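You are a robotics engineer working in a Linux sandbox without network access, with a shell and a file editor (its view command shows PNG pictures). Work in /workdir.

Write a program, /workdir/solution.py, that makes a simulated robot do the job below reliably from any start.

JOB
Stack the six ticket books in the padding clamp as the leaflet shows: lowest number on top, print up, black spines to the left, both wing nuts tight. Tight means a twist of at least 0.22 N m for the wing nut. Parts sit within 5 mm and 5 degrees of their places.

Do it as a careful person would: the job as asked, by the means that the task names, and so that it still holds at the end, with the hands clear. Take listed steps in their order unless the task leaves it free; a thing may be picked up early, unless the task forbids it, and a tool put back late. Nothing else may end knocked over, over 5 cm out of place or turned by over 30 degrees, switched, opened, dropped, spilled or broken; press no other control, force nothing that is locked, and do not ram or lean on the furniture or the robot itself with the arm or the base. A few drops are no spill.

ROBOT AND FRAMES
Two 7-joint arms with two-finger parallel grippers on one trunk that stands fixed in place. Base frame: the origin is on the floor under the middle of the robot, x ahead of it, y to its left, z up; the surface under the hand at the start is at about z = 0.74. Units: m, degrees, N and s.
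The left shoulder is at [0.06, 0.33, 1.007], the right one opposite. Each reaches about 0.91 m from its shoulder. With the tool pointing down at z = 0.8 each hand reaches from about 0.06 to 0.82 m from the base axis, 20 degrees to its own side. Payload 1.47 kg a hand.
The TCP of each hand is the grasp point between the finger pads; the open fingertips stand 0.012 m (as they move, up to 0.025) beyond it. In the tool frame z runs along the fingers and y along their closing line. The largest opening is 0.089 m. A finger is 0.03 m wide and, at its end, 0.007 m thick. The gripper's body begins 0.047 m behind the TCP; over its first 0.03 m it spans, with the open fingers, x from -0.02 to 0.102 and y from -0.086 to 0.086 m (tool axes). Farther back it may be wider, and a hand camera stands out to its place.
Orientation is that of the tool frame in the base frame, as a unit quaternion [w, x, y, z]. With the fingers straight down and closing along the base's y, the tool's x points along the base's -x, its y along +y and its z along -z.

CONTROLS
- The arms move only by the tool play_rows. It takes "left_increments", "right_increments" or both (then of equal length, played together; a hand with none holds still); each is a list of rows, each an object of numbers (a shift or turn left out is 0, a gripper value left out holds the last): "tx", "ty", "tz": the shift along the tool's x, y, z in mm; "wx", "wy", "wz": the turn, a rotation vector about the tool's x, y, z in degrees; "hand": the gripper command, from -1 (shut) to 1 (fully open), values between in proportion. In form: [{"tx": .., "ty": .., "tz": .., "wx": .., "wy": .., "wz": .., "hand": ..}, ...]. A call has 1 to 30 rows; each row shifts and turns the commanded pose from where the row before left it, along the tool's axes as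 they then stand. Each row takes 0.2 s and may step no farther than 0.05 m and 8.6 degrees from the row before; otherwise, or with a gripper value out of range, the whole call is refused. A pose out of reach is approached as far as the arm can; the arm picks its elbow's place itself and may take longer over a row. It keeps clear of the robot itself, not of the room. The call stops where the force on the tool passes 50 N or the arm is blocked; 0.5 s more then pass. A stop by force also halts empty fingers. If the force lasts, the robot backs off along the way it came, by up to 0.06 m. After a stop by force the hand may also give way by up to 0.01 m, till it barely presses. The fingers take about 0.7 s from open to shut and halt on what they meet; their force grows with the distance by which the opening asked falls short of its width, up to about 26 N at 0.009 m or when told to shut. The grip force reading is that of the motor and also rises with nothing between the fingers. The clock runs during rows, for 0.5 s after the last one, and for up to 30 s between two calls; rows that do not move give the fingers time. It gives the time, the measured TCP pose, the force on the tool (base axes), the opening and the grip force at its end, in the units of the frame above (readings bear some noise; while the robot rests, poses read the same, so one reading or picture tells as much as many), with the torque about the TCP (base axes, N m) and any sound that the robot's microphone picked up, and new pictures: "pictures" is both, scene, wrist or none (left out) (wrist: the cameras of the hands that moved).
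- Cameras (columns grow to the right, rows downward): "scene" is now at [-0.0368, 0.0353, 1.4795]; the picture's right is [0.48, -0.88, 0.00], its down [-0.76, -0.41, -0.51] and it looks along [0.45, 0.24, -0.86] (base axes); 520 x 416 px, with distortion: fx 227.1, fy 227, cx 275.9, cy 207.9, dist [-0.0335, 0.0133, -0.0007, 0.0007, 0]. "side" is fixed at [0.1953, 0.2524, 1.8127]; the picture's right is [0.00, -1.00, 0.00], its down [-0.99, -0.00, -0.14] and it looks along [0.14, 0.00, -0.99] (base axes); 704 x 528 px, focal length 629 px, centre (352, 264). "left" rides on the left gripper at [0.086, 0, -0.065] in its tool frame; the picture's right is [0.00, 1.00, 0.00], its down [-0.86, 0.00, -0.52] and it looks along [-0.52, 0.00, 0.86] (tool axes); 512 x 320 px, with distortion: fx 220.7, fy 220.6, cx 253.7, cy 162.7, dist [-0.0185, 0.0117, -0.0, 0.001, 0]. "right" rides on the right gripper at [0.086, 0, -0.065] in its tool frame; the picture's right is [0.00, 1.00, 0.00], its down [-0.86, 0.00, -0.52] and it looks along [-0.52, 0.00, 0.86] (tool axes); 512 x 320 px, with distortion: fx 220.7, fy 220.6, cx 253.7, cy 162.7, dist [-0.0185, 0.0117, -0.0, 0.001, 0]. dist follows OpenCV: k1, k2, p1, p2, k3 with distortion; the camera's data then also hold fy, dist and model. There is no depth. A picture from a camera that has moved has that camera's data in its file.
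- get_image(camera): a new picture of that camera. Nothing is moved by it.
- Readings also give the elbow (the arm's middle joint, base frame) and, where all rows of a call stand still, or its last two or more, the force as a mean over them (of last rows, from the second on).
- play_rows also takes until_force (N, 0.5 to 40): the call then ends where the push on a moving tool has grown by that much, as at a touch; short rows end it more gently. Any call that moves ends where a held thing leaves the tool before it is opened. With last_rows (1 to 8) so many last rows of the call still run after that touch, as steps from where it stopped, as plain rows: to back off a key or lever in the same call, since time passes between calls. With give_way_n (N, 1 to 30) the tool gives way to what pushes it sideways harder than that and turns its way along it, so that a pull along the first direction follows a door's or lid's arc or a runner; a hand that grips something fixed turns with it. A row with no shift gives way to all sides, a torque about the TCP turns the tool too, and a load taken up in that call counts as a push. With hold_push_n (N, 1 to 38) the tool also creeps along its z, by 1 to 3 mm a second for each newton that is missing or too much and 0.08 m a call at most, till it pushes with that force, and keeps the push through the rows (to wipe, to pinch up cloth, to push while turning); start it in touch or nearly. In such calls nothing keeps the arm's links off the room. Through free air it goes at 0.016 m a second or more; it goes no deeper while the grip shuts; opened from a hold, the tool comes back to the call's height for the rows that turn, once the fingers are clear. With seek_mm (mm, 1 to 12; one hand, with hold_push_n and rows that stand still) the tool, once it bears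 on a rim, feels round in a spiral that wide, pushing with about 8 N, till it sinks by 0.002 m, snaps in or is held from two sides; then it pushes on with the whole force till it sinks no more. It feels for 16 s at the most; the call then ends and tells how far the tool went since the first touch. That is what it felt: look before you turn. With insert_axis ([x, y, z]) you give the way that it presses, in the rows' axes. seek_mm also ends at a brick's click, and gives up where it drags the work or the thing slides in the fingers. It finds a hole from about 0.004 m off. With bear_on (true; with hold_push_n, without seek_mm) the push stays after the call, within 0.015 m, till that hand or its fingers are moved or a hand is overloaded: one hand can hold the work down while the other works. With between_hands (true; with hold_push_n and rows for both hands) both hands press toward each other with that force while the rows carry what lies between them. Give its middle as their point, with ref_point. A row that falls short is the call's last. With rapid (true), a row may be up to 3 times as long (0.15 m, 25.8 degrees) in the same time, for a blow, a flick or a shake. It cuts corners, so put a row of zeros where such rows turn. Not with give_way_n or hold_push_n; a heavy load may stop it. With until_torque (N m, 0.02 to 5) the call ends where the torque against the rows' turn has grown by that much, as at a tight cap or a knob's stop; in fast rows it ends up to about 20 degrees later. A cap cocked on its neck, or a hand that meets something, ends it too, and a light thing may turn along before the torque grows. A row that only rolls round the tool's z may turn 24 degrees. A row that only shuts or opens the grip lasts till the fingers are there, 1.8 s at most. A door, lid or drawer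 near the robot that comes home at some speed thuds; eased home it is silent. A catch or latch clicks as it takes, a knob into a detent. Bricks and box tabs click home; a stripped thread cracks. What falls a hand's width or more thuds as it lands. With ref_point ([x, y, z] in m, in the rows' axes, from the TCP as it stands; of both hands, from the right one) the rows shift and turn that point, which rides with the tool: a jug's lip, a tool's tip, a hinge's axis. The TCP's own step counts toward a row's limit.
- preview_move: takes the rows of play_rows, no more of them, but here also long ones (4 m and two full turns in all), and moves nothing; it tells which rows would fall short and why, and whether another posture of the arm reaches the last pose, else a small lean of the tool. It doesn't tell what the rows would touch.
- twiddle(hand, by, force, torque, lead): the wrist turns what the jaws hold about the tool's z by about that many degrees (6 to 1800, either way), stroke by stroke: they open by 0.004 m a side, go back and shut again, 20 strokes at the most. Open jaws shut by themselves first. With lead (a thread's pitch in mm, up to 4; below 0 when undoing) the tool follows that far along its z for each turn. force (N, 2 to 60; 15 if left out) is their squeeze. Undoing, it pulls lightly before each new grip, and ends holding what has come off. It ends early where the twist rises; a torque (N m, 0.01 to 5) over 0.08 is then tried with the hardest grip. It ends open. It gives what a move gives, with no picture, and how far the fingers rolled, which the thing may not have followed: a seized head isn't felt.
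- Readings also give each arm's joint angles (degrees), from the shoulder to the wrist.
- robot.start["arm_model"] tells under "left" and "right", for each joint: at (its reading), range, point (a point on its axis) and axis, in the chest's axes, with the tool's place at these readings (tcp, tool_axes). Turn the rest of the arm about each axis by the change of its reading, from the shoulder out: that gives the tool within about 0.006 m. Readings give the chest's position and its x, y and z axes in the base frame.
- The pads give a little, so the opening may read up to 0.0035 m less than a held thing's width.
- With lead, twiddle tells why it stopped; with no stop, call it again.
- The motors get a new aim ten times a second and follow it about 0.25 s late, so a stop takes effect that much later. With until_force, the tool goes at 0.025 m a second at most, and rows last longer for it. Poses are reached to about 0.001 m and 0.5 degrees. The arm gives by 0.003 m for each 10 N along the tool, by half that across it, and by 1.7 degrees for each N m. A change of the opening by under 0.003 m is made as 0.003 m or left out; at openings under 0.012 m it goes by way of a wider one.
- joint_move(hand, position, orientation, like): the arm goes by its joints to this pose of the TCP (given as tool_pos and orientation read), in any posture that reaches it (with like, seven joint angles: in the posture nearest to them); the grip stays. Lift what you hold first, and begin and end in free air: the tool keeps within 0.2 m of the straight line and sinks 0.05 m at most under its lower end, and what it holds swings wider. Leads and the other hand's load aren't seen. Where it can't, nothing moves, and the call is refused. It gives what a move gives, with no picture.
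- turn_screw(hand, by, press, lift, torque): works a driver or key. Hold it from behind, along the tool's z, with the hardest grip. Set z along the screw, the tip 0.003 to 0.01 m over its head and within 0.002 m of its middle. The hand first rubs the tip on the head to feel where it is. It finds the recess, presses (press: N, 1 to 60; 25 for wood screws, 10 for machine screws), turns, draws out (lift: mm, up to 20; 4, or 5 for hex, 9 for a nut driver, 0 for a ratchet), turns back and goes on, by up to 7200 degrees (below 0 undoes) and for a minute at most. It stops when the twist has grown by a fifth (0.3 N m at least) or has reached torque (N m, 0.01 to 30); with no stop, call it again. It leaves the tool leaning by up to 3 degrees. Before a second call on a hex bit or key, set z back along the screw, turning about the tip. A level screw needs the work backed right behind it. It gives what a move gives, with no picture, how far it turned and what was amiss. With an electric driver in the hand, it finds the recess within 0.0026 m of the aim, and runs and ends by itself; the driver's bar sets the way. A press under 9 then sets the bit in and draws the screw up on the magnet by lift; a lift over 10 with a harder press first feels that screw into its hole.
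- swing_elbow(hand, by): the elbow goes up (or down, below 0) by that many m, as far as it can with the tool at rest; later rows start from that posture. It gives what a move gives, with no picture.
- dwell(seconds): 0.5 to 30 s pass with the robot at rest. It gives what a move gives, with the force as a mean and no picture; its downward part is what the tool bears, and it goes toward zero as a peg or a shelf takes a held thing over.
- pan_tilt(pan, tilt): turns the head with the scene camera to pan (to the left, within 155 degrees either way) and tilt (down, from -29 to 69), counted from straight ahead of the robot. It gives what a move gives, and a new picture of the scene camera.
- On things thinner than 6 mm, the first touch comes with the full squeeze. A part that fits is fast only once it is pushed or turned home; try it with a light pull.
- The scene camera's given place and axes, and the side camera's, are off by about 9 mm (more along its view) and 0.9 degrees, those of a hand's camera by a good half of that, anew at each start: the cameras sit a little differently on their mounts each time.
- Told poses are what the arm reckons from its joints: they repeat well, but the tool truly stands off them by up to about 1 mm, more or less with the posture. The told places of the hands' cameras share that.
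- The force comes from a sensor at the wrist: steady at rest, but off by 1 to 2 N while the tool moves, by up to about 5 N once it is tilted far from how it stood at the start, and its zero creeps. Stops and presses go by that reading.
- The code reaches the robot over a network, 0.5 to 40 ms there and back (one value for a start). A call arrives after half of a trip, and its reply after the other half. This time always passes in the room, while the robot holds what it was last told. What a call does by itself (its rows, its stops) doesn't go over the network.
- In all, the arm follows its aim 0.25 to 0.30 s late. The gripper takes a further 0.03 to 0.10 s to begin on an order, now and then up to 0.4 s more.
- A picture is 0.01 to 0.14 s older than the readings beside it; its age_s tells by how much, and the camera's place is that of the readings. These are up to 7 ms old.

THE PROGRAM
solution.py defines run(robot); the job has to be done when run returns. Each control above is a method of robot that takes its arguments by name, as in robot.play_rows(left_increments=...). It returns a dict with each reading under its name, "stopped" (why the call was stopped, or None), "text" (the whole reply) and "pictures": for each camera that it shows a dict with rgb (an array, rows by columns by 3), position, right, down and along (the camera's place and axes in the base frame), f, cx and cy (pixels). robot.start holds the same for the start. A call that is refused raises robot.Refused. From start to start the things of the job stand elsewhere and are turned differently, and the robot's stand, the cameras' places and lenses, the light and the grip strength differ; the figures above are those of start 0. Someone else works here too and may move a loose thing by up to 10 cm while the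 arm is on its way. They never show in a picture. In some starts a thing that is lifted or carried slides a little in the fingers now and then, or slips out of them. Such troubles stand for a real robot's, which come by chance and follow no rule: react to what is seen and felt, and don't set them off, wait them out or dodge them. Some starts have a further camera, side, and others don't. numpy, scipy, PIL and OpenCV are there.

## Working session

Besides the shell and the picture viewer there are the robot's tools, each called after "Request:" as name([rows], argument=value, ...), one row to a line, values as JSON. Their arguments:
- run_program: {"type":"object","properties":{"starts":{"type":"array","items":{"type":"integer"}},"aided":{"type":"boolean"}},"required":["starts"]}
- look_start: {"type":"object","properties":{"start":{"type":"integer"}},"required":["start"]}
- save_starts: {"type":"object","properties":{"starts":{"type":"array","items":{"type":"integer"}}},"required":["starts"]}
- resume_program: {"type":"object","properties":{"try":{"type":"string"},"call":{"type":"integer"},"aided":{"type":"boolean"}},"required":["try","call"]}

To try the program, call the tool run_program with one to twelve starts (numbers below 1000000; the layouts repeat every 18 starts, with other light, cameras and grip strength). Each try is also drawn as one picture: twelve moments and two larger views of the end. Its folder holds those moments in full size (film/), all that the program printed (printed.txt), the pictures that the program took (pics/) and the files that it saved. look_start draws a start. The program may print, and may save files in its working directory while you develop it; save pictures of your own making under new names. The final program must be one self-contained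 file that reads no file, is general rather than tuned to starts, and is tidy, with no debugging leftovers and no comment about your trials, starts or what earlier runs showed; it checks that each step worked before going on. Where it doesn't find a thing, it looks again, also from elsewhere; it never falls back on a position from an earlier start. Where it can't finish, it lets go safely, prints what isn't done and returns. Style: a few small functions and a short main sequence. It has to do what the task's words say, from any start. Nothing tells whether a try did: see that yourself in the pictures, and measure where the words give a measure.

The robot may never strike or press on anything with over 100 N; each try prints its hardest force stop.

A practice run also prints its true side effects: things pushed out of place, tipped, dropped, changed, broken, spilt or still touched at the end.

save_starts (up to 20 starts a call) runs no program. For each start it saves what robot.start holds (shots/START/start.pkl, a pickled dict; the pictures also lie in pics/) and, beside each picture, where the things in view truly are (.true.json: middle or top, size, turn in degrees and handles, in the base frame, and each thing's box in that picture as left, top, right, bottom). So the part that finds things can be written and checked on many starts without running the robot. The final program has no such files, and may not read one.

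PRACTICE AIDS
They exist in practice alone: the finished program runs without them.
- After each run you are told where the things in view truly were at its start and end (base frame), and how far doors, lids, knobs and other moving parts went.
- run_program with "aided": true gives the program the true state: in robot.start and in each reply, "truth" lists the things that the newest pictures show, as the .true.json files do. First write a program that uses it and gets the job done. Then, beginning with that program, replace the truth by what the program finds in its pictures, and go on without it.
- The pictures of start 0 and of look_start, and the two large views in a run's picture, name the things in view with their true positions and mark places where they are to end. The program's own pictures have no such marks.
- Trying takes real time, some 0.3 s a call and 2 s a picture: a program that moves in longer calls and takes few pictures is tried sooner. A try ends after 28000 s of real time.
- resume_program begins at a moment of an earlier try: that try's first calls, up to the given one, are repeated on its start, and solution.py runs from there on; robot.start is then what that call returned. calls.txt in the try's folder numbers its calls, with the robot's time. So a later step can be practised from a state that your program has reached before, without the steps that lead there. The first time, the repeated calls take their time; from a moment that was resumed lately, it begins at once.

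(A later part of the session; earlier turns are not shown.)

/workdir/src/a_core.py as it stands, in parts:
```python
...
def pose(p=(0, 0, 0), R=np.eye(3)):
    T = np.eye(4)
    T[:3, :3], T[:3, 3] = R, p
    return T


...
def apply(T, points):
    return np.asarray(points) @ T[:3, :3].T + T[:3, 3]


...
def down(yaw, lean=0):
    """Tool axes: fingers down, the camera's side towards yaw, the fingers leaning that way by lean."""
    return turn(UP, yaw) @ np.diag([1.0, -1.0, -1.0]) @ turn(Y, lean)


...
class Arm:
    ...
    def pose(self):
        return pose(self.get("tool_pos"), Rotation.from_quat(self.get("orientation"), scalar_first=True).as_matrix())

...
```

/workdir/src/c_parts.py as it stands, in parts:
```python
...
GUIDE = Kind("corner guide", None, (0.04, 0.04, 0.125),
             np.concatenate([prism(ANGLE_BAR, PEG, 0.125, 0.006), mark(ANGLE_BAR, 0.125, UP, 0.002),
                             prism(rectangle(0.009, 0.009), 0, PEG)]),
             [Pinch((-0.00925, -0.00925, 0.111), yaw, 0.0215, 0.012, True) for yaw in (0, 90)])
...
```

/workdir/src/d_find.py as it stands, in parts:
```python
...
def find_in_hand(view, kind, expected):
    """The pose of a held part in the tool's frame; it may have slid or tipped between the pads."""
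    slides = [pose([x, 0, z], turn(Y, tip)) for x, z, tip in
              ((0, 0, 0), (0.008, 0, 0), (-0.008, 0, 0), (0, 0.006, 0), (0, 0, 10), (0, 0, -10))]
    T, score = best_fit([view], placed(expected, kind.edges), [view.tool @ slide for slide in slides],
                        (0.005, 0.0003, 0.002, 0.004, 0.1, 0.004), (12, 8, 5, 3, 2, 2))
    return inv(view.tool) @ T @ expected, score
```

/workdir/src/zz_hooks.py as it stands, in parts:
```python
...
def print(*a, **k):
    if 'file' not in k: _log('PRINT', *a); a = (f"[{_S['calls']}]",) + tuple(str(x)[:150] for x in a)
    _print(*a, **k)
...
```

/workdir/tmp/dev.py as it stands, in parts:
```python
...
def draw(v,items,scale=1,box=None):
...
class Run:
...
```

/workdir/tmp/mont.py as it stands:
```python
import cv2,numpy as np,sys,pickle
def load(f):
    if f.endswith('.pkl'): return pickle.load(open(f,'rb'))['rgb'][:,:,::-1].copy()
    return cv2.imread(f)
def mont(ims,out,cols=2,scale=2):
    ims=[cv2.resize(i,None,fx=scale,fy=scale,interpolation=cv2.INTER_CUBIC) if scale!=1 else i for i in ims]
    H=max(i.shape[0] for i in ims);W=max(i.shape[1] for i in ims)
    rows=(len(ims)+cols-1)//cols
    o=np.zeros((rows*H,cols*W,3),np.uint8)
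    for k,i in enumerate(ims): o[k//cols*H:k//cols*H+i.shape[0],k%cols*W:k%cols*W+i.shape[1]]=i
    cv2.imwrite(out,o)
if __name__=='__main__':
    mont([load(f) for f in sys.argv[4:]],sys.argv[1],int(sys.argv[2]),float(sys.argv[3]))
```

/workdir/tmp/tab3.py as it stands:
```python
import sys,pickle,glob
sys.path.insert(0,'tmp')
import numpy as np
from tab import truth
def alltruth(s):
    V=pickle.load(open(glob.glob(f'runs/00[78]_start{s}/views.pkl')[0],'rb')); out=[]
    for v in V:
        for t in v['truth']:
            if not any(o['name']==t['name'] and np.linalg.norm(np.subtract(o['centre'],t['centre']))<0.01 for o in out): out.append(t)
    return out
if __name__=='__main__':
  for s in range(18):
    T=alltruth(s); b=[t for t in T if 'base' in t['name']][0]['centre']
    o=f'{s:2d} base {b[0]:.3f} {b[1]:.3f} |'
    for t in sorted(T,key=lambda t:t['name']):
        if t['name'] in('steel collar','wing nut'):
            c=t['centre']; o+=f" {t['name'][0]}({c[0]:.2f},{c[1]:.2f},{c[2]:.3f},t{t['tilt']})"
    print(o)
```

Request:
run_program(starts=[0,1,2,3,4,5,6,8,9,10,11,17])

```text
start 0: the program ran to its end; ended at 1257 s after 611 calls; force stops 0; side effects: none; picture: runs/023_start0/film.png
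truly, at the start (base frame, m): corner guide middle [0.523, 0.047, 0.819], turned -90.0 degrees; corner guide middle [0.523, -0.023, 0.819], turned -90.0 degrees; orange ticket book middle [0.279, 0.569, 0.76], turned -89.0 degrees; blue ticket book middle [0.372, 0.0, 0.76], turned -90.0 degrees; green ticket book middle [0.451, 0.48, 0.76], turned -90.0 degrees; pink ticket book middle [0.372, 0.48, 0.76], turned -90.0 degrees; yellow ticket book middle [0.292, -0.021, 0.76], turned 98.0 degrees; white ticket book middle [0.53, 0.48, 0.76], turned -90.0 degrees; pressing board middle [0.451, 0.0, 0.758], turned -90.0 degrees; pressing board middle [0.47, 0.24, 0.758], turned -90.0 degrees; top bar middle [0.531, 0.24, 0.758], turned -90.0 degrees; steel collar middle [0.512, 0.603, 0.756], turned 109.0 degrees; steel collar middle [0.25, 0.092, 0.751], turned -55.0 degrees; wing nut middle [0.414, 0.615, 0.763], turned -146.0 degrees; wing nut middle [0.473, -0.13, 0.763], turned -13.0 degrees; padding clamp base middle [0.367, 0.24, 0.839], turned -90.0 degrees
truly, at the end (base frame, m): corner guide middle [0.386, 0.174, 0.823], turned -89.0 degrees; corner guide middle [0.387, 0.304, 0.823], turned 0.0 degrees; orange ticket book middle [0.365, 0.239, 0.793], turned -90.0 degrees; blue ticket book middle [0.365, 0.24, 0.809], turned -91.0 degrees; green ticket book middle [0.366, 0.24, 0.825], turned -90.0 degrees; pink ticket book middle [0.365, 0.24, 0.84], turned -91.0 degrees; yellow ticket book middle [0.365, 0.239, 0.856], turned -90.0 degrees; white ticket book middle [0.365, 0.24, 0.872], turned -91.0 degrees; pressing board middle [0.365, 0.24, 0.78], turned 91.0 degrees; pressing board middle [0.366, 0.239, 0.886], turned 89.0 degrees; top bar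 middle [0.367, 0.239, 0.898], turned -90.0 degrees; steel collar middle [0.367, 0.349, 0.908], turned 20.0 degrees; steel collar middle [0.366, 0.132, 0.908], turned 160.0 degrees; wing nut middle [0.366, 0.132, 0.923], turned 58.0 degrees; wing nut middle [0.367, 0.348, 0.923], turned -78.0 degrees; padding clamp base middle [0.366, 0.24, 0.839], turned -90.0 degrees
[143] Trying again: the blue ticket book has slid in the fingers
[275] Trying again: the top bar has slid in the fingers
[300] Trying again: the top bar has slid in the fingers
[339] Trying again: the fingers missed the collar
[610] The books are stacked in the clamp and both wing nuts are tight.
sim 1257s calls 611 views 145 real 1244s cpu 65s

start 1: the program ran to its end; ended at 1147 s after 598 calls; force stops 0; side effects: none; picture: runs/023_start1/film.png
truly, at the start (base frame, m): corner guide middle [0.573, -0.052, 0.819], turned -90.0 degrees; corner guide middle [0.573, -0.122, 0.819], turned -90.0 degrees; orange ticket book middle [0.344, 0.38, 0.76], turned -90.0 degrees; blue ticket book middle [0.423, -0.087, 0.76], turned -86.0 degrees; green ticket book middle [0.501, 0.38, 0.76], turned -90.0 degrees; pink ticket book middle [0.422, 0.38, 0.76], turned -90.0 degrees; yellow ticket book middle [0.344, -0.1, 0.76], turned -90.0 degrees; white ticket book middle [0.58, 0.38, 0.76], turned -90.0 degrees; pressing board middle [0.501, -0.1, 0.758], turned -90.0 degrees; pressing board middle [0.52, 0.14, 0.758], turned -90.0 degrees; top bar middle [0.581, 0.14, 0.758], turned -90.0 degrees; steel collar middle [0.507, 0.479, 0.756], turned -148.0 degrees; steel collar middle [0.556, -0.182, 0.756], turned -179.0 degrees; wing nut middle [0.372, 0.5, 0.763], turned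 35.0 degrees; wing nut middle [0.455, -0.225, 0.763], turned -164.0 degrees; padding clamp base middle [0.417, 0.14, 0.839], turned -90.0 degrees
truly, at the end (base frame, m): corner guide middle [0.437, 0.206, 0.824], turned -4.0 degrees; corner guide middle [0.437, 0.075, 0.823], turned -90.0 degrees; orange ticket book middle [0.415, 0.14, 0.794], turned -91.0 degrees; blue ticket book middle [0.415, 0.141, 0.809], turned -90.0 degrees; green ticket book middle [0.414, 0.142, 0.825], turned -89.0 degrees; pink ticket book middle [0.416, 0.141, 0.841], turned -89.0 degrees; yellow ticket book middle [0.416, 0.141, 0.857], turned -90.0 degrees; white ticket book middle [0.416, 0.141, 0.873], turned -90.0 degrees; pressing board middle [0.415, 0.141, 0.78], turned -91.0 degrees; pressing board middle [0.416, 0.142, 0.887], turned -90.0 degrees; top bar middle [0.417, 0.14, 0.899], turned 90.0 degrees; steel collar middle [0.418, 0.032, 0.907], turned -134.0 degrees; steel collar middle [0.417, 0.248, 0.91], turned -152.0 degrees; wing nut middle [0.416, 0.248, 0.925], turned -126.0 degrees; wing nut middle [0.417, 0.032, 0.922], turned 34.0 degrees
[256] Trying again: the top bar doesn't go in
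[337] Trying again: the collar is not where it was
[597] The books are stacked in the clamp and both wing nuts are tight.
sim 1147s calls 598 views 133 real 1207s cpu 62s

start 2: the program ran to its end; ended at 1110 s after 561 calls; force stops 0; side effects: none; picture: runs/023_start2/film.png
truly, at the start (base frame, m): corner guide middle [0.523, -0.052, 0.819], turned -90.0 degrees; corner guide middle [0.523, -0.122, 0.819], turned -90.0 degrees; orange ticket book middle [0.267, 0.474, 0.76], turned 82.0 degrees; blue ticket book middle [0.372, -0.1, 0.76], turned -90.0 degrees; green ticket book middle [0.451, 0.38, 0.76], turned -90.0 degrees; pink ticket book middle [0.372, 0.38, 0.76], turned -90.0 degrees; yellow ticket book middle [0.294, -0.1, 0.76], turned -90.0 degrees; white ticket book middle [0.544, 0.443, 0.76], turned 95.0 degrees; pressing board middle [0.451, -0.1, 0.758], turned -90.0 degrees; pressing board middle [0.47, 0.14, 0.758], turned -90.0 degrees; top bar middle [0.531, 0.14, 0.758], turned -90.0 degrees; steel collar middle [0.267, 0.235, 0.756], turned 24.0 degrees; steel collar middle [0.575, -0.18, 0.751], turned -57.0 degrees; wing nut middle [0.352, 0.498, 0.763], turned 0.0 degrees; wing nut middle [0.323, -0.241, 0.763], turned 44.0 degrees; padding clamp base middle [0.367, 0.14, 0.839], turned -90.0 degrees
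truly, at the end (base frame, m): corner guide middle [0.387, 0.075, 0.823], turned -90.0 degrees; corner guide middle [0.387, 0.206, 0.823], turned -2.0 degrees; orange ticket book middle [0.365, 0.141, 0.794], turned -91.0 degrees; blue ticket book middle [0.365, 0.14, 0.81], turned -91.0 degrees; green ticket book middle [0.365, 0.14, 0.826], turned -90.0 degrees; pink ticket book middle [0.365, 0.141, 0.842], turned -90.0 degrees; yellow ticket book middle [0.364, 0.141, 0.858], turned -90.0 degrees; white ticket book middle [0.366, 0.141, 0.874], turned -90.0 degrees; pressing board middle [0.366, 0.14, 0.888], turned -90.0 degrees; pressing board middle [0.366, 0.139, 0.78], turned 91.0 degrees; top bar middle [0.366, 0.141, 0.9], turned -90.0 degrees; steel collar middle [0.367, 0.032, 0.91], turned -14.0 degrees; steel collar middle [0.366, 0.247, 0.91], turned -13.0 degrees; wing nut middle [0.367, 0.032, 0.925], turned 174.0 degrees; wing nut middle [0.367, 0.248, 0.925], turned -148.0 degrees
[74] Trying again: the pressing board is not where it was
[136] Trying again: the left arm was stopped: stopped in row 8 (left hand): the held thing left the tool; the commanded pose is now the measured one
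[326] Trying again: the collar is not where it was
[349] Trying again: the fingers missed the collar
[560] The books are stacked in the clamp and both wing nuts are tight.
sim 1110s calls 561 views 130 real 1007s cpu 66s

start 3: the program ran to its end; ended at 351 s after 180 calls; force stops 0; side effects: none; picture: runs/023_start3/film.png
truly, at the start (base frame, m): corner guide middle [0.573, -0.002, 0.819], turned -90.0 degrees; corner guide middle [0.573, -0.072, 0.819], turned -90.0 degrees; orange ticket book middle [0.344, 0.43, 0.76], turned -90.0 degrees; blue ticket book middle [0.422, -0.05, 0.76], turned -90.0 degrees; green ticket book middle [0.501, 0.43, 0.76], turned -90.0 degrees; pink ticket book middle [0.422, 0.43, 0.76], turned -90.0 degrees; yellow ticket book middle [0.344, -0.05, 0.76], turned -90.0 degrees; white ticket book middle [0.58, 0.43, 0.76], turned -90.0 degrees; pressing board middle [0.501, -0.05, 0.758], turned -90.0 degrees; pressing board middle [0.52, 0.19, 0.758], turned -90.0 degrees; top bar middle [0.581, 0.19, 0.758], turned -90.0 degrees; steel collar middle [0.306, 0.585, 0.752], turned -139.0 degrees; steel collar middle [0.507, -0.206, 0.751], turned 38.0 degrees; wing nut middle [0.462, 0.6, 0.749], turned 178.0 degrees; wing nut middle [0.464, -0.156, 0.763], turned -85.0 degrees; padding clamp base middle [0.417, 0.19, 0.839], turned -90.0 degrees
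truly, at the end (base frame, m): corner guide middle [0.496, 0.047, 0.766], turned -98.0 degrees; corner guide middle [0.438, 0.126, 0.823], turned -90.0 degrees; orange ticket book middle [0.344, 0.43, 0.76], turned -90.0 degrees; blue ticket book middle [0.422, -0.05, 0.76], turned -90.0 degrees; green ticket book middle [0.501, 0.43, 0.76], turned -90.0 degrees; pink ticket book middle [0.422, 0.43, 0.76], turned -90.0 degrees; yellow ticket book middle [0.344, -0.05, 0.76], turned -90.0 degrees; white ticket book middle [0.58, 0.43, 0.76], turned -90.0 degrees; pressing board middle [0.501, -0.05, 0.758], turned -90.0 degrees; pressing board middle [0.52, 0.19, 0.758], turned -90.0 degrees; top bar middle [0.581, 0.19, 0.758], turned -90.0 degrees; steel collar middle [0.306, 0.585, 0.752], turned -139.0 degrees; steel collar middle [0.507, -0.206, 0.751], turned 38.0 degrees; wing nut middle [0.462, 0.6, 0.749], turned 178.0 degrees; wing nut middle [0.464, -0.156, 0.763], turned -85.0 degrees
[41] Trying again: the left arm was stopped: stopped in row 7 (left hand): the held thing left the tool; the commanded pose is now the measured one
[91] Trying again: no corner guide is to be seen
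[119] Trying again: no corner guide is to be seen
[147] Trying again: no corner guide is to be seen
[175] Trying again: no corner guide is to be seen
[177] Stopped: the corner guide could not be put in its place. Not done: corner guide, pressing board, orange ticket book, blue ticket book, green ticket bo
sim 351s calls 180 views 68 real 221s cpu 16s

start 4: the program ran to its end; ended at 1167 s after 544 calls; force stops 0; side effects: none; picture: runs/023_start4/film.png
truly, at the start (base frame, m): corner guide middle [0.623, -0.102, 0.819], turned -90.0 degrees; corner guide middle [0.623, -0.172, 0.819], turned -90.0 degrees; orange ticket book middle [0.394, 0.33, 0.76], turned -90.0 degrees; blue ticket book middle [0.472, -0.15, 0.76], turned -90.0 degrees; green ticket book middle [0.551, 0.33, 0.76], turned -90.0 degrees; pink ticket book middle [0.472, 0.33, 0.76], turned -90.0 degrees; yellow ticket book middle [0.394, -0.15, 0.76], turned -90.0 degrees; white ticket book middle [0.671, 0.419, 0.759], turned 2.0 degrees; pressing board middle [0.551, -0.15, 0.758], turned -90.0 degrees; pressing board middle [0.57, 0.09, 0.758], turned -90.0 degrees; top bar middle [0.631, 0.09, 0.758], turned -90.0 degrees; steel collar middle [0.536, 0.486, 0.751], turned 69.0 degrees; steel collar middle [0.588, -0.306, 0.751], turned -107.0 degrees; wing nut middle [0.466, 0.498, 0.749], turned 160.0 degrees; wing nut middle [0.452, -0.268, 0.763], turned 0.0 degrees; padding clamp base middle [0.467, 0.09, 0.839], turned -90.0 degrees
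truly, at the end (base frame, m): corner guide middle [0.488, 0.155, 0.823], turned -2.0 degrees; corner guide middle [0.488, 0.024, 0.823], turned -90.0 degrees; orange ticket book middle [0.466, 0.09, 0.794], turned -89.0 degrees; blue ticket book middle [0.467, 0.091, 0.81], turned -89.0 degrees; green ticket book middle [0.466, 0.09, 0.826], turned -90.0 degrees; pink ticket book middle [0.466, 0.089, 0.842], turned -90.0 degrees; yellow ticket book middle [0.466, 0.091, 0.858], turned -90.0 degrees; white ticket book middle [0.465, 0.088, 0.874], turned -90.0 degrees; pressing board middle [0.467, 0.09, 0.78], turned -89.0 degrees; pressing board middle [0.466, 0.089, 0.888], turned -90.0 degrees; top bar middle [0.468, 0.09, 0.9], turned 90.0 degrees; steel collar middle [0.467, 0.198, 0.91], turned 11.0 degrees; steel collar middle [0.467, -0.018, 0.91], turned 160.0 degrees; wing nut middle [0.446, 0.5, 0.749], turned 160.0 degrees; wing nut middle [0.467, -0.018, 0.93], turned 120.0 degrees; letter tray middle [0.087, 0.863, 0.893], turned 5.0 degrees
[117] Trying again: the orange ticket book has slid in the fingers
[244] Trying again: the white ticket book has slid in the fingers
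[261] Trying again: the white ticket book has slid in the fingers
[341] Trying again: the left arm was stopped: stopped in row 29 (left hand): the arm was blocked (forearm on something outside); the commanded pose is now t
[402] Trying again: the right arm was stopped: stopped in row 28 (right hand): the held thing left the tool; the commanded pose is now the measured one
[445] Trying again: the fingers missed the wing nut
[489] Trying again: the fingers missed the wing nut
[505] Trying again: the fingers missed the wing nut
[522] Trying again: the fingers missed the wing nut
[539] Trying again: the fingers missed the wing nut
[541] Stopped: the wing nut could not be put in its place. Not done: wing nut, tightening the nuts.
sim 1167s calls 544 views 149 real 977s cpu 82s

start 5: the program ran to its end; ended at 358 s after 183 calls; force stops 0; side effects: none; picture: runs/023_start5/film.png
truly, at the start (base frame, m): corner guide middle [0.573, 0.047, 0.819], turned -90.0 degrees; corner guide middle [0.573, -0.023, 0.819], turned -90.0 degrees; orange ticket book middle [0.344, 0.48, 0.76], turned -90.0 degrees; blue ticket book middle [0.422, 0.0, 0.76], turned -90.0 degrees; green ticket book middle [0.501, 0.48, 0.76], turned -90.0 degrees; pink ticket book middle [0.422, 0.48, 0.76], turned -90.0 degrees; yellow ticket book middle [0.344, 0.0, 0.76], turned -90.0 degrees; white ticket book middle [0.58, 0.48, 0.76], turned -90.0 degrees; pressing board middle [0.501, 0.0, 0.758], turned -90.0 degrees; pressing board middle [0.52, 0.24, 0.758], turned -90.0 degrees; top bar middle [0.581, 0.24, 0.758], turned -90.0 degrees; steel collar middle [0.457, 0.586, 0.756], turned -25.0 degrees; steel collar middle [0.562, -0.145, 0.756], turned 159.0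 degrees; wing nut middle [0.402, 0.598, 0.763], turned 0.0 degrees; wing nut middle [0.419, -0.093, 0.763], turned -178.0 degrees; padding clamp base middle [0.417, 0.24, 0.839], turned -90.0 degrees
truly, at the end (base frame, m): corner guide middle [0.559, 0.115, 0.77], turned -167.0 degrees; corner guide middle [0.437, 0.175, 0.823], turned -91.0 degrees; orange ticket book middle [0.344, 0.48, 0.76], turned -90.0 degrees; blue ticket book middle [0.422, 0.0, 0.76], turned -90.0 degrees; green ticket book middle [0.501, 0.48, 0.76], turned -90.0 degrees; pink ticket book middle [0.422, 0.48, 0.76], turned -90.0 degrees; yellow ticket book middle [0.344, 0.0, 0.76], turned -90.0 degrees; white ticket book middle [0.58, 0.48, 0.76], turned -90.0 degrees; pressing board middle [0.501, 0.0, 0.758], turned -90.0 degrees; pressing board middle [0.52, 0.24, 0.758], turned -90.0 degrees; top bar middle [0.581, 0.24, 0.758], turned -90.0 degrees; steel collar middle [0.457, 0.586, 0.756], turned -25.0 degrees; steel collar middle [0.562, -0.145, 0.756], turned 159.0 degrees; wing nut middle [0.402, 0.598, 0.763], turned 0.0 degrees; wing nut middle [0.419, -0.093, 0.763], turned -178.0 degrees; padding clamp base middle [0.417, 0.24, 0.839], turned -90.0 degrees
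[58] Trying again: the corner guide doesn't go in
[112] Trying again: no corner guide is to be seen
[138] Trying again: no corner guide is to be seen
[162] Trying again: no corner guide is to be seen
[178] Trying again: the corner guide is not where it was
[180] Stopped: the corner guide could not be put in its place. Not done: corner guide, pressing board, orange ticket book, blue ticket book, green ticket bo
sim 358s calls 183 views 66 real 262s cpu 14s

start 6: the program ran to its end; ended at 430 s after 202 calls; force stops 0; side effects: none; picture: runs/023_start6/film.png
truly, at the start (base frame, m): corner guide middle [0.523, -0.002, 0.819], turned -90.0 degrees; corner guide middle [0.523, -0.072, 0.819], turned -90.0 degrees; orange ticket book middle [0.291, 0.406, 0.76], turned -94.0 degrees; blue ticket book middle [0.372, -0.05, 0.76], turned -90.0 degrees; green ticket book middle [0.451, 0.43, 0.76], turned -90.0 degrees; pink ticket book middle [0.372, 0.43, 0.76], turned -90.0 degrees; yellow ticket book middle [0.294, -0.05, 0.76], turned -90.0 degrees; white ticket book middle [0.571, 0.51, 0.759], turned 177.0 degrees; pressing board middle [0.451, -0.05, 0.758], turned -90.0 degrees; pressing board middle [0.47, 0.19, 0.758], turned -90.0 degrees; top bar middle [0.531, 0.19, 0.758], turned -90.0 degrees; steel collar middle [0.52, 0.387, 0.756], turned 120.0 degrees; steel collar middle [0.546, -0.142, 0.756], turned -18.0 degrees; wing nut middle [0.322, 0.568, 0.763], turned -34.0 degrees; wing nut middle [0.352, -0.168, 0.763], turned 0.0 degrees; padding leaflet middle [0.706, 0.171, 0.873], turned -85.0 degrees
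truly, at the end (base frame, m): corner guide middle [0.388, 0.125, 0.823], turned -90.0 degrees; corner guide middle [0.388, 0.255, 0.823], turned 0.0 degrees; orange ticket book middle [0.366, 0.19, 0.794], turned -91.0 degrees; blue ticket book middle [0.372, -0.05, 0.76], turned -90.0 degrees; green ticket book middle [0.451, 0.43, 0.76], turned -90.0 degrees; pink ticket book middle [0.372, 0.43, 0.76], turned -90.0 degrees; yellow ticket book middle [0.294, -0.05, 0.76], turned -90.0 degrees; white ticket book middle [0.571, 0.51, 0.759], turned 177.0 degrees; pressing board middle [0.451, -0.05, 0.758], turned -90.0 degrees; pressing board middle [0.366, 0.189, 0.78], turned -91.0 degrees; top bar middle [0.531, 0.19, 0.758], turned -90.0 degrees; steel collar middle [0.52, 0.387, 0.756], turned 120.0 degrees; steel collar middle [0.546, -0.142, 0.756], turned -18.0 degrees; wing nut middle [0.322, 0.568, 0.763], turned -34.0 degrees; wing nut middle [0.352, -0.168, 0.763], turned 0.0 degrees; padding clamp base middle [0.367, 0.19, 0.839], turned -90.0 degrees
[58] Trying again: the corner guide doesn't go in
[146] Trying again: the orange ticket book doesn't sit in its place
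[163] Trying again: no orange ticket book is to be seen
[180] Trying again: no orange ticket book is to be seen
[197] Trying again: no orange ticket book is to be seen
[199] Stopped: the orange ticket book could not be put in its place. Not done: orange ticket book, blue ticket book, green ticket book, pink ticket book, ye
sim 430s calls 202 views 59 real 360s cpu 49s

start 8: the program ran to its end; ended at 1063 s after 545 calls; force stops 0; side effects: none; picture: runs/023_start8/film.png
truly, at the start (base frame, m): corner guide middle [0.523, 0.047, 0.819], turned -90.0 degrees; corner guide middle [0.523, -0.023, 0.819], turned -90.0 degrees; orange ticket book middle [0.294, 0.48, 0.76], turned -90.0 degrees; blue ticket book middle [0.372, 0.0, 0.76], turned -90.0 degrees; green ticket book middle [0.451, 0.48, 0.76], turned -90.0 degrees; pink ticket book middle [0.372, 0.48, 0.76], turned -90.0 degrees; yellow ticket book middle [0.294, 0.0, 0.76], turned -90.0 degrees; white ticket book middle [0.53, 0.48, 0.76], turned -90.0 degrees; pressing board middle [0.451, 0.0, 0.758], turned -90.0 degrees; pressing board middle [0.47, 0.24, 0.758], turned -90.0 degrees; top bar middle [0.531, 0.24, 0.758], turned -90.0 degrees; steel collar middle [0.267, 0.601, 0.756], turned -173.0 degrees; steel collar middle [0.522, -0.134, 0.756], turned -93.0 degrees; wing nut middle [0.352, 0.598, 0.763], turned 0.0 degrees; wing nut middle [0.463, -0.129, 0.763], turned 167.0 degrees; padding clamp base middle [0.367, 0.24, 0.839], turned -90.0 degrees
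truly, at the end (base frame, m): corner guide middle [0.386, 0.175, 0.823], turned -90.0 degrees; corner guide middle [0.387, 0.305, 0.824], turned 0.0 degrees; orange ticket book middle [0.365, 0.24, 0.793], turned -89.0 degrees; blue ticket book middle [0.365, 0.24, 0.809], turned -92.0 degrees; green ticket book middle [0.365, 0.24, 0.825], turned -91.0 degrees; pink ticket book middle [0.366, 0.239, 0.84], turned -90.0 degrees; yellow ticket book middle [0.365, 0.24, 0.856], turned -90.0 degrees; white ticket book middle [0.367, 0.239, 0.872], turned -91.0 degrees; pressing board middle [0.365, 0.24, 0.78], turned 91.0 degrees; pressing board middle [0.366, 0.239, 0.886], turned 89.0 degrees; top bar middle [0.367, 0.239, 0.898], turned -90.0 degrees; steel collar middle [0.367, 0.348, 0.908], turned 135.0 degrees; steel collar middle [0.366, 0.131, 0.908], turned -18.0 degrees; wing nut middle [0.365, 0.132, 0.923], turned -128.0 degrees; wing nut middle [0.367, 0.348, 0.923], turned 109.0 degrees; padding clamp base middle [0.366, 0.24, 0.839], turned -90.0 degrees
[544] The books are stacked in the clamp and both wing nuts are tight.
sim 1063s calls 545 views 112 real 1099s cpu 47s

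start 9: the program ran to its end; ended at 925 s after 489 calls; force stops 0; side effects: none; picture: runs/023_start9/film.png
truly, at the start (base frame, m): corner guide middle [0.573, -0.002, 0.819], turned -90.0 degrees; corner guide middle [0.573, -0.072, 0.819], turned -90.0 degrees; orange ticket book middle [0.344, 0.43, 0.76], turned -90.0 degrees; blue ticket book middle [0.422, -0.05, 0.76], turned -90.0 degrees; green ticket book middle [0.501, 0.43, 0.76], turned -90.0 degrees; pink ticket book middle [0.422, 0.43, 0.76], turned -90.0 degrees; yellow ticket book middle [0.344, -0.05, 0.76], turned -90.0 degrees; white ticket book middle [0.58, 0.43, 0.76], turned -90.0 degrees; pressing board middle [0.501, -0.05, 0.758], turned -90.0 degrees; pressing board middle [0.52, 0.19, 0.758], turned -90.0 degrees; top bar middle [0.581, 0.19, 0.758], turned -90.0 degrees; steel collar middle [0.347, 0.586, 0.752], turned -19.0 degrees; steel collar middle [0.58, -0.166, 0.756], turned 81.0 degrees; wing nut middle [0.433, 0.566, 0.763], turned 146.0 degrees; wing nut middle [0.406, -0.198, 0.763], turned 161.0 degrees; padding clamp base middle [0.417, 0.19, 0.839], turned -90.0 degrees
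truly, at the end (base frame, m): corner guide middle [0.438, 0.125, 0.823], turned -90.0 degrees; corner guide middle [0.438, 0.255, 0.823], turned 0.0 degrees; orange ticket book middle [0.416, 0.191, 0.794], turned -90.0 degrees; blue ticket book middle [0.416, 0.19, 0.81], turned -91.0 degrees; green ticket book middle [0.415, 0.19, 0.826], turned -90.0 degrees; pink ticket book middle [0.416, 0.19, 0.842], turned -90.0 degrees; yellow ticket book middle [0.416, 0.19, 0.858], turned -90.0 degrees; white ticket book middle [0.416, 0.19, 0.874], turned -90.0 degrees; pressing board middle [0.417, 0.19, 0.78], turned -91.0 degrees; pressing board middle [0.415, 0.19, 0.888], turned -90.0 degrees; top bar middle [0.417, 0.191, 0.9], turned 90.0 degrees; steel collar middle [0.418, 0.298, 0.91], turned 30.0 degrees; steel collar middle [0.417, 0.083, 0.91], turned 115.0 degrees; wing nut middle [0.417, 0.082, 0.925], turned 0.0 degrees; wing nut middle [0.417, 0.298, 0.925], turned 72.0 degrees
[488] The books are stacked in the clamp and both wing nuts are tight.
sim 925s calls 489 views 105 real 846s cpu 46s

start 10: the program ran to its end; ended at 1012 s after 444 calls; force stops 0; side effects: none; picture: runs/023_start10/film.png
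truly, at the start (base frame, m): corner guide middle [0.623, -0.002, 0.819], turned -90.0 degrees; corner guide middle [0.623, -0.072, 0.819], turned -90.0 degrees; orange ticket book middle [0.394, 0.43, 0.76], turned -90.0 degrees; blue ticket book middle [0.472, -0.05, 0.76], turned -90.0 degrees; green ticket book middle [0.551, 0.43, 0.76], turned -90.0 degrees; pink ticket book middle [0.472, 0.43, 0.76], turned -90.0 degrees; yellow ticket book middle [0.394, -0.05, 0.76], turned -90.0 degrees; white ticket book middle [0.63, 0.43, 0.76], turned -90.0 degrees; pressing board middle [0.585, -0.158, 0.758], turned 155.0 degrees; pressing board middle [0.57, 0.19, 0.758], turned -90.0 degrees; top bar middle [0.631, 0.19, 0.758], turned -90.0 degrees; steel collar middle [0.598, 0.588, 0.751], turned -115.0 degrees; steel collar middle [0.675, -0.068, 0.751], turned 21.0 degrees; wing nut middle [0.473, 0.597, 0.749], turned 163.0 degrees; wing nut middle [0.465, -0.213, 0.753], turned 119.0 degrees; padding clamp base middle [0.467, 0.19, 0.839], turned -90.0 degrees
truly, at the end (base frame, m): corner guide middle [0.487, 0.125, 0.823], turned -89.0 degrees; corner guide middle [0.487, 0.255, 0.823], turned 1.0 degrees; orange ticket book middle [0.465, 0.189, 0.794], turned -90.0 degrees; blue ticket book middle [0.465, 0.19, 0.81], turned -91.0 degrees; green ticket book middle [0.465, 0.19, 0.826], turned -90.0 degrees; pink ticket book middle [0.465, 0.191, 0.842], turned -90.0 degrees; yellow ticket book middle [0.466, 0.19, 0.858], turned -90.0 degrees; white ticket book middle [0.466, 0.19, 0.874], turned -90.0 degrees; pressing board middle [0.465, 0.191, 0.888], turned -90.0 degrees; pressing board middle [0.465, 0.19, 0.78], turned 89.0 degrees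; top bar middle [0.467, 0.191, 0.9], turned 90.0 degrees; steel collar middle [0.468, 0.082, 0.91], turned -89.0 degrees; steel collar middle [0.675, -0.068, 0.751], turned 21.0 degrees; wing nut middle [0.473, 0.597, 0.749], turned 163.0 degrees; wing nut middle [0.465, -0.213, 0.753], turned 120.0 degrees
[298] Trying again: the collar is not where it was
[313] Trying again: the collar is not where it was
[372] Trying again: the collar is not where it was
[439] Trying again: the collar is not where it was
[441] Stopped: the collar could not be put in its place. Not done: collar, wing nut, tightening the nuts.
sim 1012s calls 444 views 145 real 786s cpu 85s

start 11: the program ran to its end; ended at 1279 s after 624 calls; force stops 0; side effects: none; picture: runs/023_start11/film.png
truly, at the start (base frame, m): corner guide middle [0.622, 0.048, 0.819], turned -90.0 degrees; corner guide middle [0.623, -0.022, 0.819], turned -90.0 degrees; orange ticket book middle [0.363, 0.457, 0.76], turned 102.0 degrees; blue ticket book middle [0.472, 0.0, 0.76], turned -90.0 degrees; green ticket book middle [0.551, 0.48, 0.76], turned -90.0 degrees; pink ticket book middle [0.472, 0.48, 0.76], turned -90.0 degrees; yellow ticket book middle [0.394, 0.0, 0.76], turned -90.0 degrees; white ticket book middle [0.637, 0.505, 0.76], turned 103.0 degrees; pressing board middle [0.551, 0.0, 0.758], turned -90.0 degrees; pressing board middle [0.57, 0.24, 0.758], turned -90.0 degrees; top bar middle [0.631, 0.24, 0.758], turned -90.0 degrees; steel collar middle [0.44, 0.642, 0.752], turned -3.0 degrees; steel collar middle [0.377, -0.13, 0.756], turned 166.0 degrees; wing nut middle [0.406, 0.571, 0.763], turned 23.0 degrees; wing nut middle [0.416, -0.168, 0.749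], turned 164.0 degrees; padding clamp base middle [0.467, 0.24, 0.839], turned -90.0 degrees
truly, at the end (base frame, m): corner guide middle [0.487, 0.175, 0.823], turned -89.0 degrees; corner guide middle [0.487, 0.306, 0.823], turned 0.0 degrees; orange ticket book middle [0.465, 0.241, 0.793], turned -89.0 degrees; blue ticket book middle [0.465, 0.241, 0.809], turned -90.0 degrees; green ticket book middle [0.466, 0.241, 0.824], turned -90.0 degrees; pink ticket book middle [0.465, 0.24, 0.84], turned -90.0 degrees; yellow ticket book middle [0.466, 0.24, 0.856], turned -89.0 degrees; white ticket book middle [0.467, 0.241, 0.872], turned -90.0 degrees; pressing board middle [0.467, 0.24, 0.78], turned -90.0 degrees; pressing board middle [0.466, 0.241, 0.886], turned 90.0 degrees; top bar middle [0.467, 0.24, 0.898], turned 90.0 degrees; steel collar middle [0.467, 0.349, 0.908], turned 150.0 degrees; steel collar middle [0.468, 0.133, 0.908], turned -91.0 degrees; wing nut middle [0.467, 0.133, 0.922], turned 112.0 degrees; wing nut middle [0.466, 0.349, 0.923], turned -63.0 degrees; padding clamp base middle [0.466, 0.241, 0.839], turned -90.0 degrees
[149] Trying again: the left arm was stopped: stopped in row 5 (left hand): the held thing left the tool; the commanded pose is now the measured one
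[326] Trying again: the fingers missed the collar
[343] Trying again: the left arm was stopped: stopped in row 30 (left hand): the held thing left the tool; the commanded pose is now the measured one
[385] Trying again: the fingers missed the wing nut
[623] The books are stacked in the clamp and both wing nuts are tight.
sim 1279s calls 624 views 143 real 1169s cpu 70s

start 17: the program ran to its end; ended at 871 s after 409 calls; force stops 0; side effects: none; picture: runs/023_start17/film.png
truly, at the start (base frame, m): corner guide middle [0.573, -0.103, 0.819], turned -90.0 degrees; corner guide middle [0.573, -0.173, 0.819], turned -90.0 degrees; orange ticket book middle [0.303, 0.262, 0.759], turned -95.0 degrees; blue ticket book middle [0.423, -0.132, 0.76], turned 82.0 degrees; green ticket book middle [0.501, 0.33, 0.76], turned -90.0 degrees; pink ticket book middle [0.393, 0.312, 0.76], turned -101.0 degrees; yellow ticket book middle [0.344, -0.15, 0.76], turned -90.0 degrees; white ticket book middle [0.58, 0.33, 0.76], turned -90.0 degrees; pressing board middle [0.501, -0.15, 0.758], turned -90.0 degrees; pressing board middle [0.52, 0.09, 0.758], turned -90.0 degrees; top bar middle [0.581, 0.09, 0.758], turned -90.0 degrees; steel collar middle [0.497, 0.475, 0.756], turned -173.0 degrees; steel collar middle [0.451, -0.294, 0.756], turned -87.0 degrees; wing nut middle [0.368, 0.502, 0.749], turned -11.0 degrees; wing nut middle [0.385, -0.321, 0.748], turned 6.0 degrees; padding clamp base middle [0.417, 0.09, 0.839], turned -90.0 degrees
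truly, at the end (base frame, m): corner guide middle [0.437, 0.025, 0.823], turned -90.0 degrees; corner guide middle [0.437, 0.155, 0.823], turned -2.0 degrees; orange ticket book middle [0.415, 0.09, 0.794], turned -89.0 degrees; blue ticket book middle [0.415, 0.09, 0.81], turned -90.0 degrees; green ticket book middle [0.415, 0.089, 0.826], turned -90.0 degrees; pink ticket book middle [0.416, 0.089, 0.842], turned -90.0 degrees; yellow ticket book middle [0.415, 0.089, 0.858], turned -90.0 degrees; white ticket book middle [0.416, 0.089, 0.874], turned -90.0 degrees; pressing board middle [0.416, 0.089, 0.78], turned -89.0 degrees; pressing board middle [0.415, 0.089, 0.888], turned -90.0 degrees; top bar middle [0.417, 0.089, 0.9], turned 90.0 degrees; steel collar middle [0.418, 0.197, 0.909], turned -180.0 degrees; steel collar middle [0.415, -0.018, 0.91], turned 31.0 degrees; wing nut middle [0.357, 0.493, 0.749], turned -3.0 degrees; wing nut middle [0.385, -0.321, 0.748], turned 6.0 degrees
[116] Trying again: something is in the fingers' way to the orange ticket book
[147] Trying again: the blue ticket book is not where it was
[361] Trying again: the fingers missed the wing nut
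[375] Trying again: the left arm was stopped: stopped in row 15 (left hand): the arm was blocked (forearm on something outside); the commanded pose is now t
[393] Trying again: the fingers missed the wing nut
[404] Trying again: the wing nut is out of reach
[406] Stopped: the wing nut could not be put in its place. Not done: wing nut, tightening the nuts.
sim 871s calls 409 views 112 real 689s cpu 59s
```

```bash
cd /workdir
for s in 5 6; do echo == $s; grep -v "guide_in" runs/023_start$s/log.txt | awk '!/calib/ || !seen[$1]++' | awk '$1<=62 && $1>10' | grep -v "STOP\|views_around\|overviews" | cut -c1-170; done
```

```text
== 5
  13   35.5       calib [-6.3 -1.5  0.8] (416.4 240.8 752.0 y-0.5 t0.0) 0.79
  24   66.7       calib [-1.3 -5.5 -0.5] (416.8 240.5 752.0 y-0.2 t0.0) 0.80
  24   66.7 STEP corner guide
  27   74.1       fit sight_clamp (415.6 240.9 752.0 y-0.5 t0.0) 0.82
  29   77.0   items corner(579.7 42.5 757.0 y-91.1 t0.6) corner(579.7 -28.9 757.0 y-89.6 t0.2)
  31   77.0   plan corner guide left cost 0.05 at (579.7 42.5 757.0 y-91.1 t0.6) tool (570.8 50.6 880.3 y-1.1 t179.4) w0.0215 -> (28.0 -72.5 9.0 y-90.0 t0.0)
  33   79.6    view 12 install left yaw -1 lean 0 [ 454.8  240.7 1020.7] J [ -1 -15  13 123   3  71   9]
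  33   79.6       fit sight_clamp (416.3 241.8 752.0 y-0.5 t0.0) 0.71
  35   83.0    view 13 take/install left yaw -1 lean 0 [570.5  49.9 940.9] J [ 12  24  21  91 -10  67  34]
  35   83.0       fit take (579.2 41.6 757.3 y-91.5 t0.5) 0.64
  35   83.0       fit take (579.9 40.9 757.3 y-90.9 t0.0) 0.62
  37   87.8       feel left -0.6 [570.5  50.  879.9] F [0.3, 0.0, 0.0]
  38   88.7       grip 0.0216 F [0.4, -0.1, 0.3]
  40   91.6    view 14 insert/put/install left yaw -1 lean 0 [ 434.9  178.5 1068. ] J [  4 -15  16 116   4  79  18]
  40   91.6       in hand [ 1.2  0.2 -1.2] [ 0.1  0.3 -0. ] 0.58
  42   99.8       feel left 16.5 [434.1 177.7 897. ] F [-0.2, 0.1, 0.6]
  44  101.8    view 15 insert/put/install left yaw -1 lean 0 [ 433.2  179.2 1067.5] J [  4 -16  15 116   4  79  18]
  44  101.8       in hand [-1.8  0.  -0.3] [ 0.  -1.2  0. ] 0.59
  46  110.0       feel left 16.6 [433.6 179.8 896.6] F [0.1, -0.1, 0.7]
  48  111.9    view 16 insert/put/install left yaw -1 lean 1 [ 433.6  178.2 1067.8] J [  5 -16  15 117   4  78  18]
  48  111.9       in hand [-1.1 -0.1 -0.1] [ 0.1 -0.6 -0. ] 0.57
  50  120.1       feel left 16.5 [432.5 177.  896.4] F [0.1, 0.1, 0.6]
  52  122.0    view 17 insert/put/install left yaw -1 lean 2 [ 432.3  178.8 1067.7] J [  6 -17  14 118   4  77  18]
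  52  122.0       in hand [-2.   0.   0.2] [-0.  -0.9  0. ] 0.59
  54  130.3       feel left 16.0 [431.6 178.5 896. ] F [0.1, 0.2, 1.2]
  56  132.2    view 18 insert/put/install left yaw -0 lean 3 [ 432.3  179.6 1067.9] J [  6 -18  14 119   4  76  18]
  56  132.2       in hand [-1.7 -0.  -0.3] [ 0. -1.  0.] 0.58
  58  140.5       feel left 15.2 [433.4 179.2 894.8] F [0.3, -0.1, -0.2]
  58  140.5 PRINT Trying again: the corner guide doesn't go in
  60  147.9       feel left 12.3 [571.3  49.4 892.3] F [0.3, 0.1, 0.5]
== 6
  13   35.7       calib [ 0.6 -4.  -5. ] (367.6 190.0 752.0 y-0.3 t0.0) 0.83
  24   63.6       calib [ 2.9 -0.5 -0.9] (367.3 190.2 752.0 y-0.1 t0.0) 0.78
  24   63.6 STEP corner guide
  27   71.8       fit sight_clamp (367.3 190.5 752.0 y-0.2 t0.0) 0.89
  29   75.4   items corner(530.5 -9.5 757.0 y-91.3 t0.2) corner(530.4 -79.9 757.0 y-89.6 t0.1)
  31   75.4   plan corner guide left cost 0.04 at (530.5 -9.5 757.0 y-91.3 t0.2) tool (521.2 -0.3 880.2 y-1.3 t179.8) w0.0215 -> (28.0 -72.5 9.0 y-90.0 t0.0)
  33   78.8    view 12 install left yaw -0 lean 0 [ 405.8  190.2 1020.4] J [ 78 -31 -45 127 -22  77  42]
  33   78.8       fit sight_clamp (367.3 190.1 752.0 y-0.3 t0.0) 0.75
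  35   81.6    view 13 take/install left yaw -1 lean 0 [521.4  -1.  940.2] J [ 77  28 -50  95  23  68  20]
  35   81.6       fit take (530.3 -9.8 757.9 y-90.9 t0.1) 0.67
  35   81.6       fit take (530.4 -9.9 757.9 y-90.4 t0.0) 0.64
  37   86.3       feel left -0.1 [521.3  -0.9 880.9] F [0.1, 0.2, -0.1]
  38   87.4       grip 0.0215 F [0.3, 0.1, 0.1]
  40   90.3    view 14 insert/put/install left yaw -0 lean 0 [ 386.8  126.8 1069.4] J [ 88 -28 -44 118 -19  83  49]
  40   90.3       in hand [ 0.8  0.  -0.3] [ 0.1  0.1 -0. ] 0.57
  42   98.5       feel left 15.2 [385.5 126.3 897. ] F [0.4, 0.1, -0.6]
  44  100.5    view 15 insert/put/install left yaw -0 lean 0 [ 386.   127.2 1068.1] J [ 86 -27 -43 118 -18  83  49]
  44  100.5       in hand [ 0.4 -0.  -0.1] [ 0.   0.1 -0. ] 0.58
  46  108.7       feel left 15.0 [385.7 126.6 896.7] F [0.2, 0.9, 0.4]
  48  110.6    view 16 insert/put/install left yaw -0 lean 0 [ 385.   126.9 1068.2] J [ 86 -28 -43 119 -18  82  49]
  48  110.6       in hand [ 0.2 -0.1 -0.1] [ 0.1  0.  -0. ] 0.58
  50  118.7       feel left 16.3 [384.5 124.4 897.9] F [0.1, 0.4, 1.0]
  52  120.6    view 17 insert/put/install left yaw -0 lean 0 [ 385.3  127.5 1068.6] J [ 86 -28 -43 118 -18  83  49]
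  52  120.6       in hand [-1.8  0.   0.5] [ 0.  -0.6 -0. ] 0.58
  54  128.7       feel left 15.0 [386.3 126.1 897. ] F [0.5, 1.4, -0.1]
  56  130.6    view 18 insert/put/install left yaw -0 lean 1 [ 385.3  126.6 1068.6] J [ 85 -28 -42 119 -18  82  49]
  56  130.6       in hand [ 0.3 -0.1  0. ] [ 0.1  0.1 -0. ] 0.58
  58  138.8       feel left 14.4 [387.7 127.  896.4] F [0.6, 0.1, -0.6]
  58  138.8 PRINT Trying again: the corner guide doesn't go in
  60  146.2       feel left 11.8 [521.4  -1.5 892.9] F [0.7, 0.7, -0.4]
```

```bash
cd /workdir && cat > tmp/v8.py <<'E'
from dev import *
ims=[]
for run,ns in (('023_start5',(14,18)),('023_start6',(14,18))):
  r=Run(run)
  for n in ns:
    v=r[n]; held=inv(pose([-.00925,-.00925,.111+.0122],down(90)))
    H,sc=find_in_hand(v,GUIDE,held); print((H-held)[:3,3]*1e3,sc)
    a=draw(v,[(GUIDE.edges,v.tool@H)],3,(apply(v.tool@H,[0,0,.06]),160)); b=draw(v,[],3,(apply(v.tool@H,[0,0,.06]),160)); ims+=[b,a]
mont(ims,'tmp/a.png',4,1)
E
python tmp/v8.py; grep -h "in hand\|feel left" runs/023_start{0,1,2,3,4,8,9,10,11,17}/log.txt | awk '$1<62' | awk '/in hand/{h=$0} /feel left/&&h{print substr(h,18,60), $5; h=""}'
```

```text
[ 0.81 -0.09 -1.67] 0.5842661440545938
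[-5.89 -0.02 -1.84] 0.5775065978741005
[ 0.08 -0.44 -0.21] 0.5720002364844318
[-0.78 -0.52 -0.26] 0.5756336229572218
 in hand [ 0.6  0.3 -0.9] [-0.1  0.1  0. ] 0.50 14.7
 in hand [ 1.3 -0.1 -1.4] [0.  1.1 0. ] 0.52 16.3
 in hand [-2.6 -0.1  1.3] [ 0.1 -1.7  0. ] 0.50 13.4
 in hand [-0.1 -0.2 -1.7] [ 0.1 -0.   0. ] 0.52 16.6
 in hand [ 0.3 -0.4  0.6] [ 0.   0.4 -0. ] 0.57 3.4
 in hand [ 1.4 -0.2 -1.5] [-0.   0.1  0. ] 0.58 3.3
 in hand [1.4 0.2 2. ] [-0.2  0.5  0. ] 0.52 -0.3
 in hand [0.4 0.1 0.8] [-0.2  1.2  0. ] 0.55 1.9
 in hand [ 0.7  0.2 -1.2] [ 0.  -0.1 -0. ] 0.49 2.2
 in hand [ 1.2 -0.2 -0.5] [-0.1  0.9  0. ] 0.55 13.8
 in hand [ 1.5 -0.3  1.5] [ 0.1  0.1 -0. ] 0.57 4.9
 in hand [ 1.2 -0.  -0. ] [ 0.1  0.6 -0. ] 0.56 15.2
 in hand [ 0.9 -0.  -0.4] [ 0.   0.3 -0. ] 0.59 3.1
 in hand [ 1.5  0.1 -0.7] [-0.   0.6  0. ] 0.57 15.6
 in hand [ 1.4 -0.2  2.4] [ 0.1  1.7 -0. ] 0.59 2.9
 in hand [ 0.7  0.2 -0. ] [-0.  1. -0.] 0.53 2.0
 in hand [ 0.7 -0.2 -0.2] [ 0.1  0.7 -0. ] 0.64 15.2
 in hand [ 0.1 -0.  -0.2] [ 0.  -0.1 -0. ] 0.63 0.3
 in hand [ 2.4  0.3 -3. ] [-0.1  0.7  0. ] 0.50 14.6
 in hand [ 0.2 -0.1 -1.2] [ 0.  -0.6 -0. ] 0.53 14.5
 in hand [ 0.1  0.1 -0.3] [-0.1 -0.1  0. ] 0.53 3.0
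```

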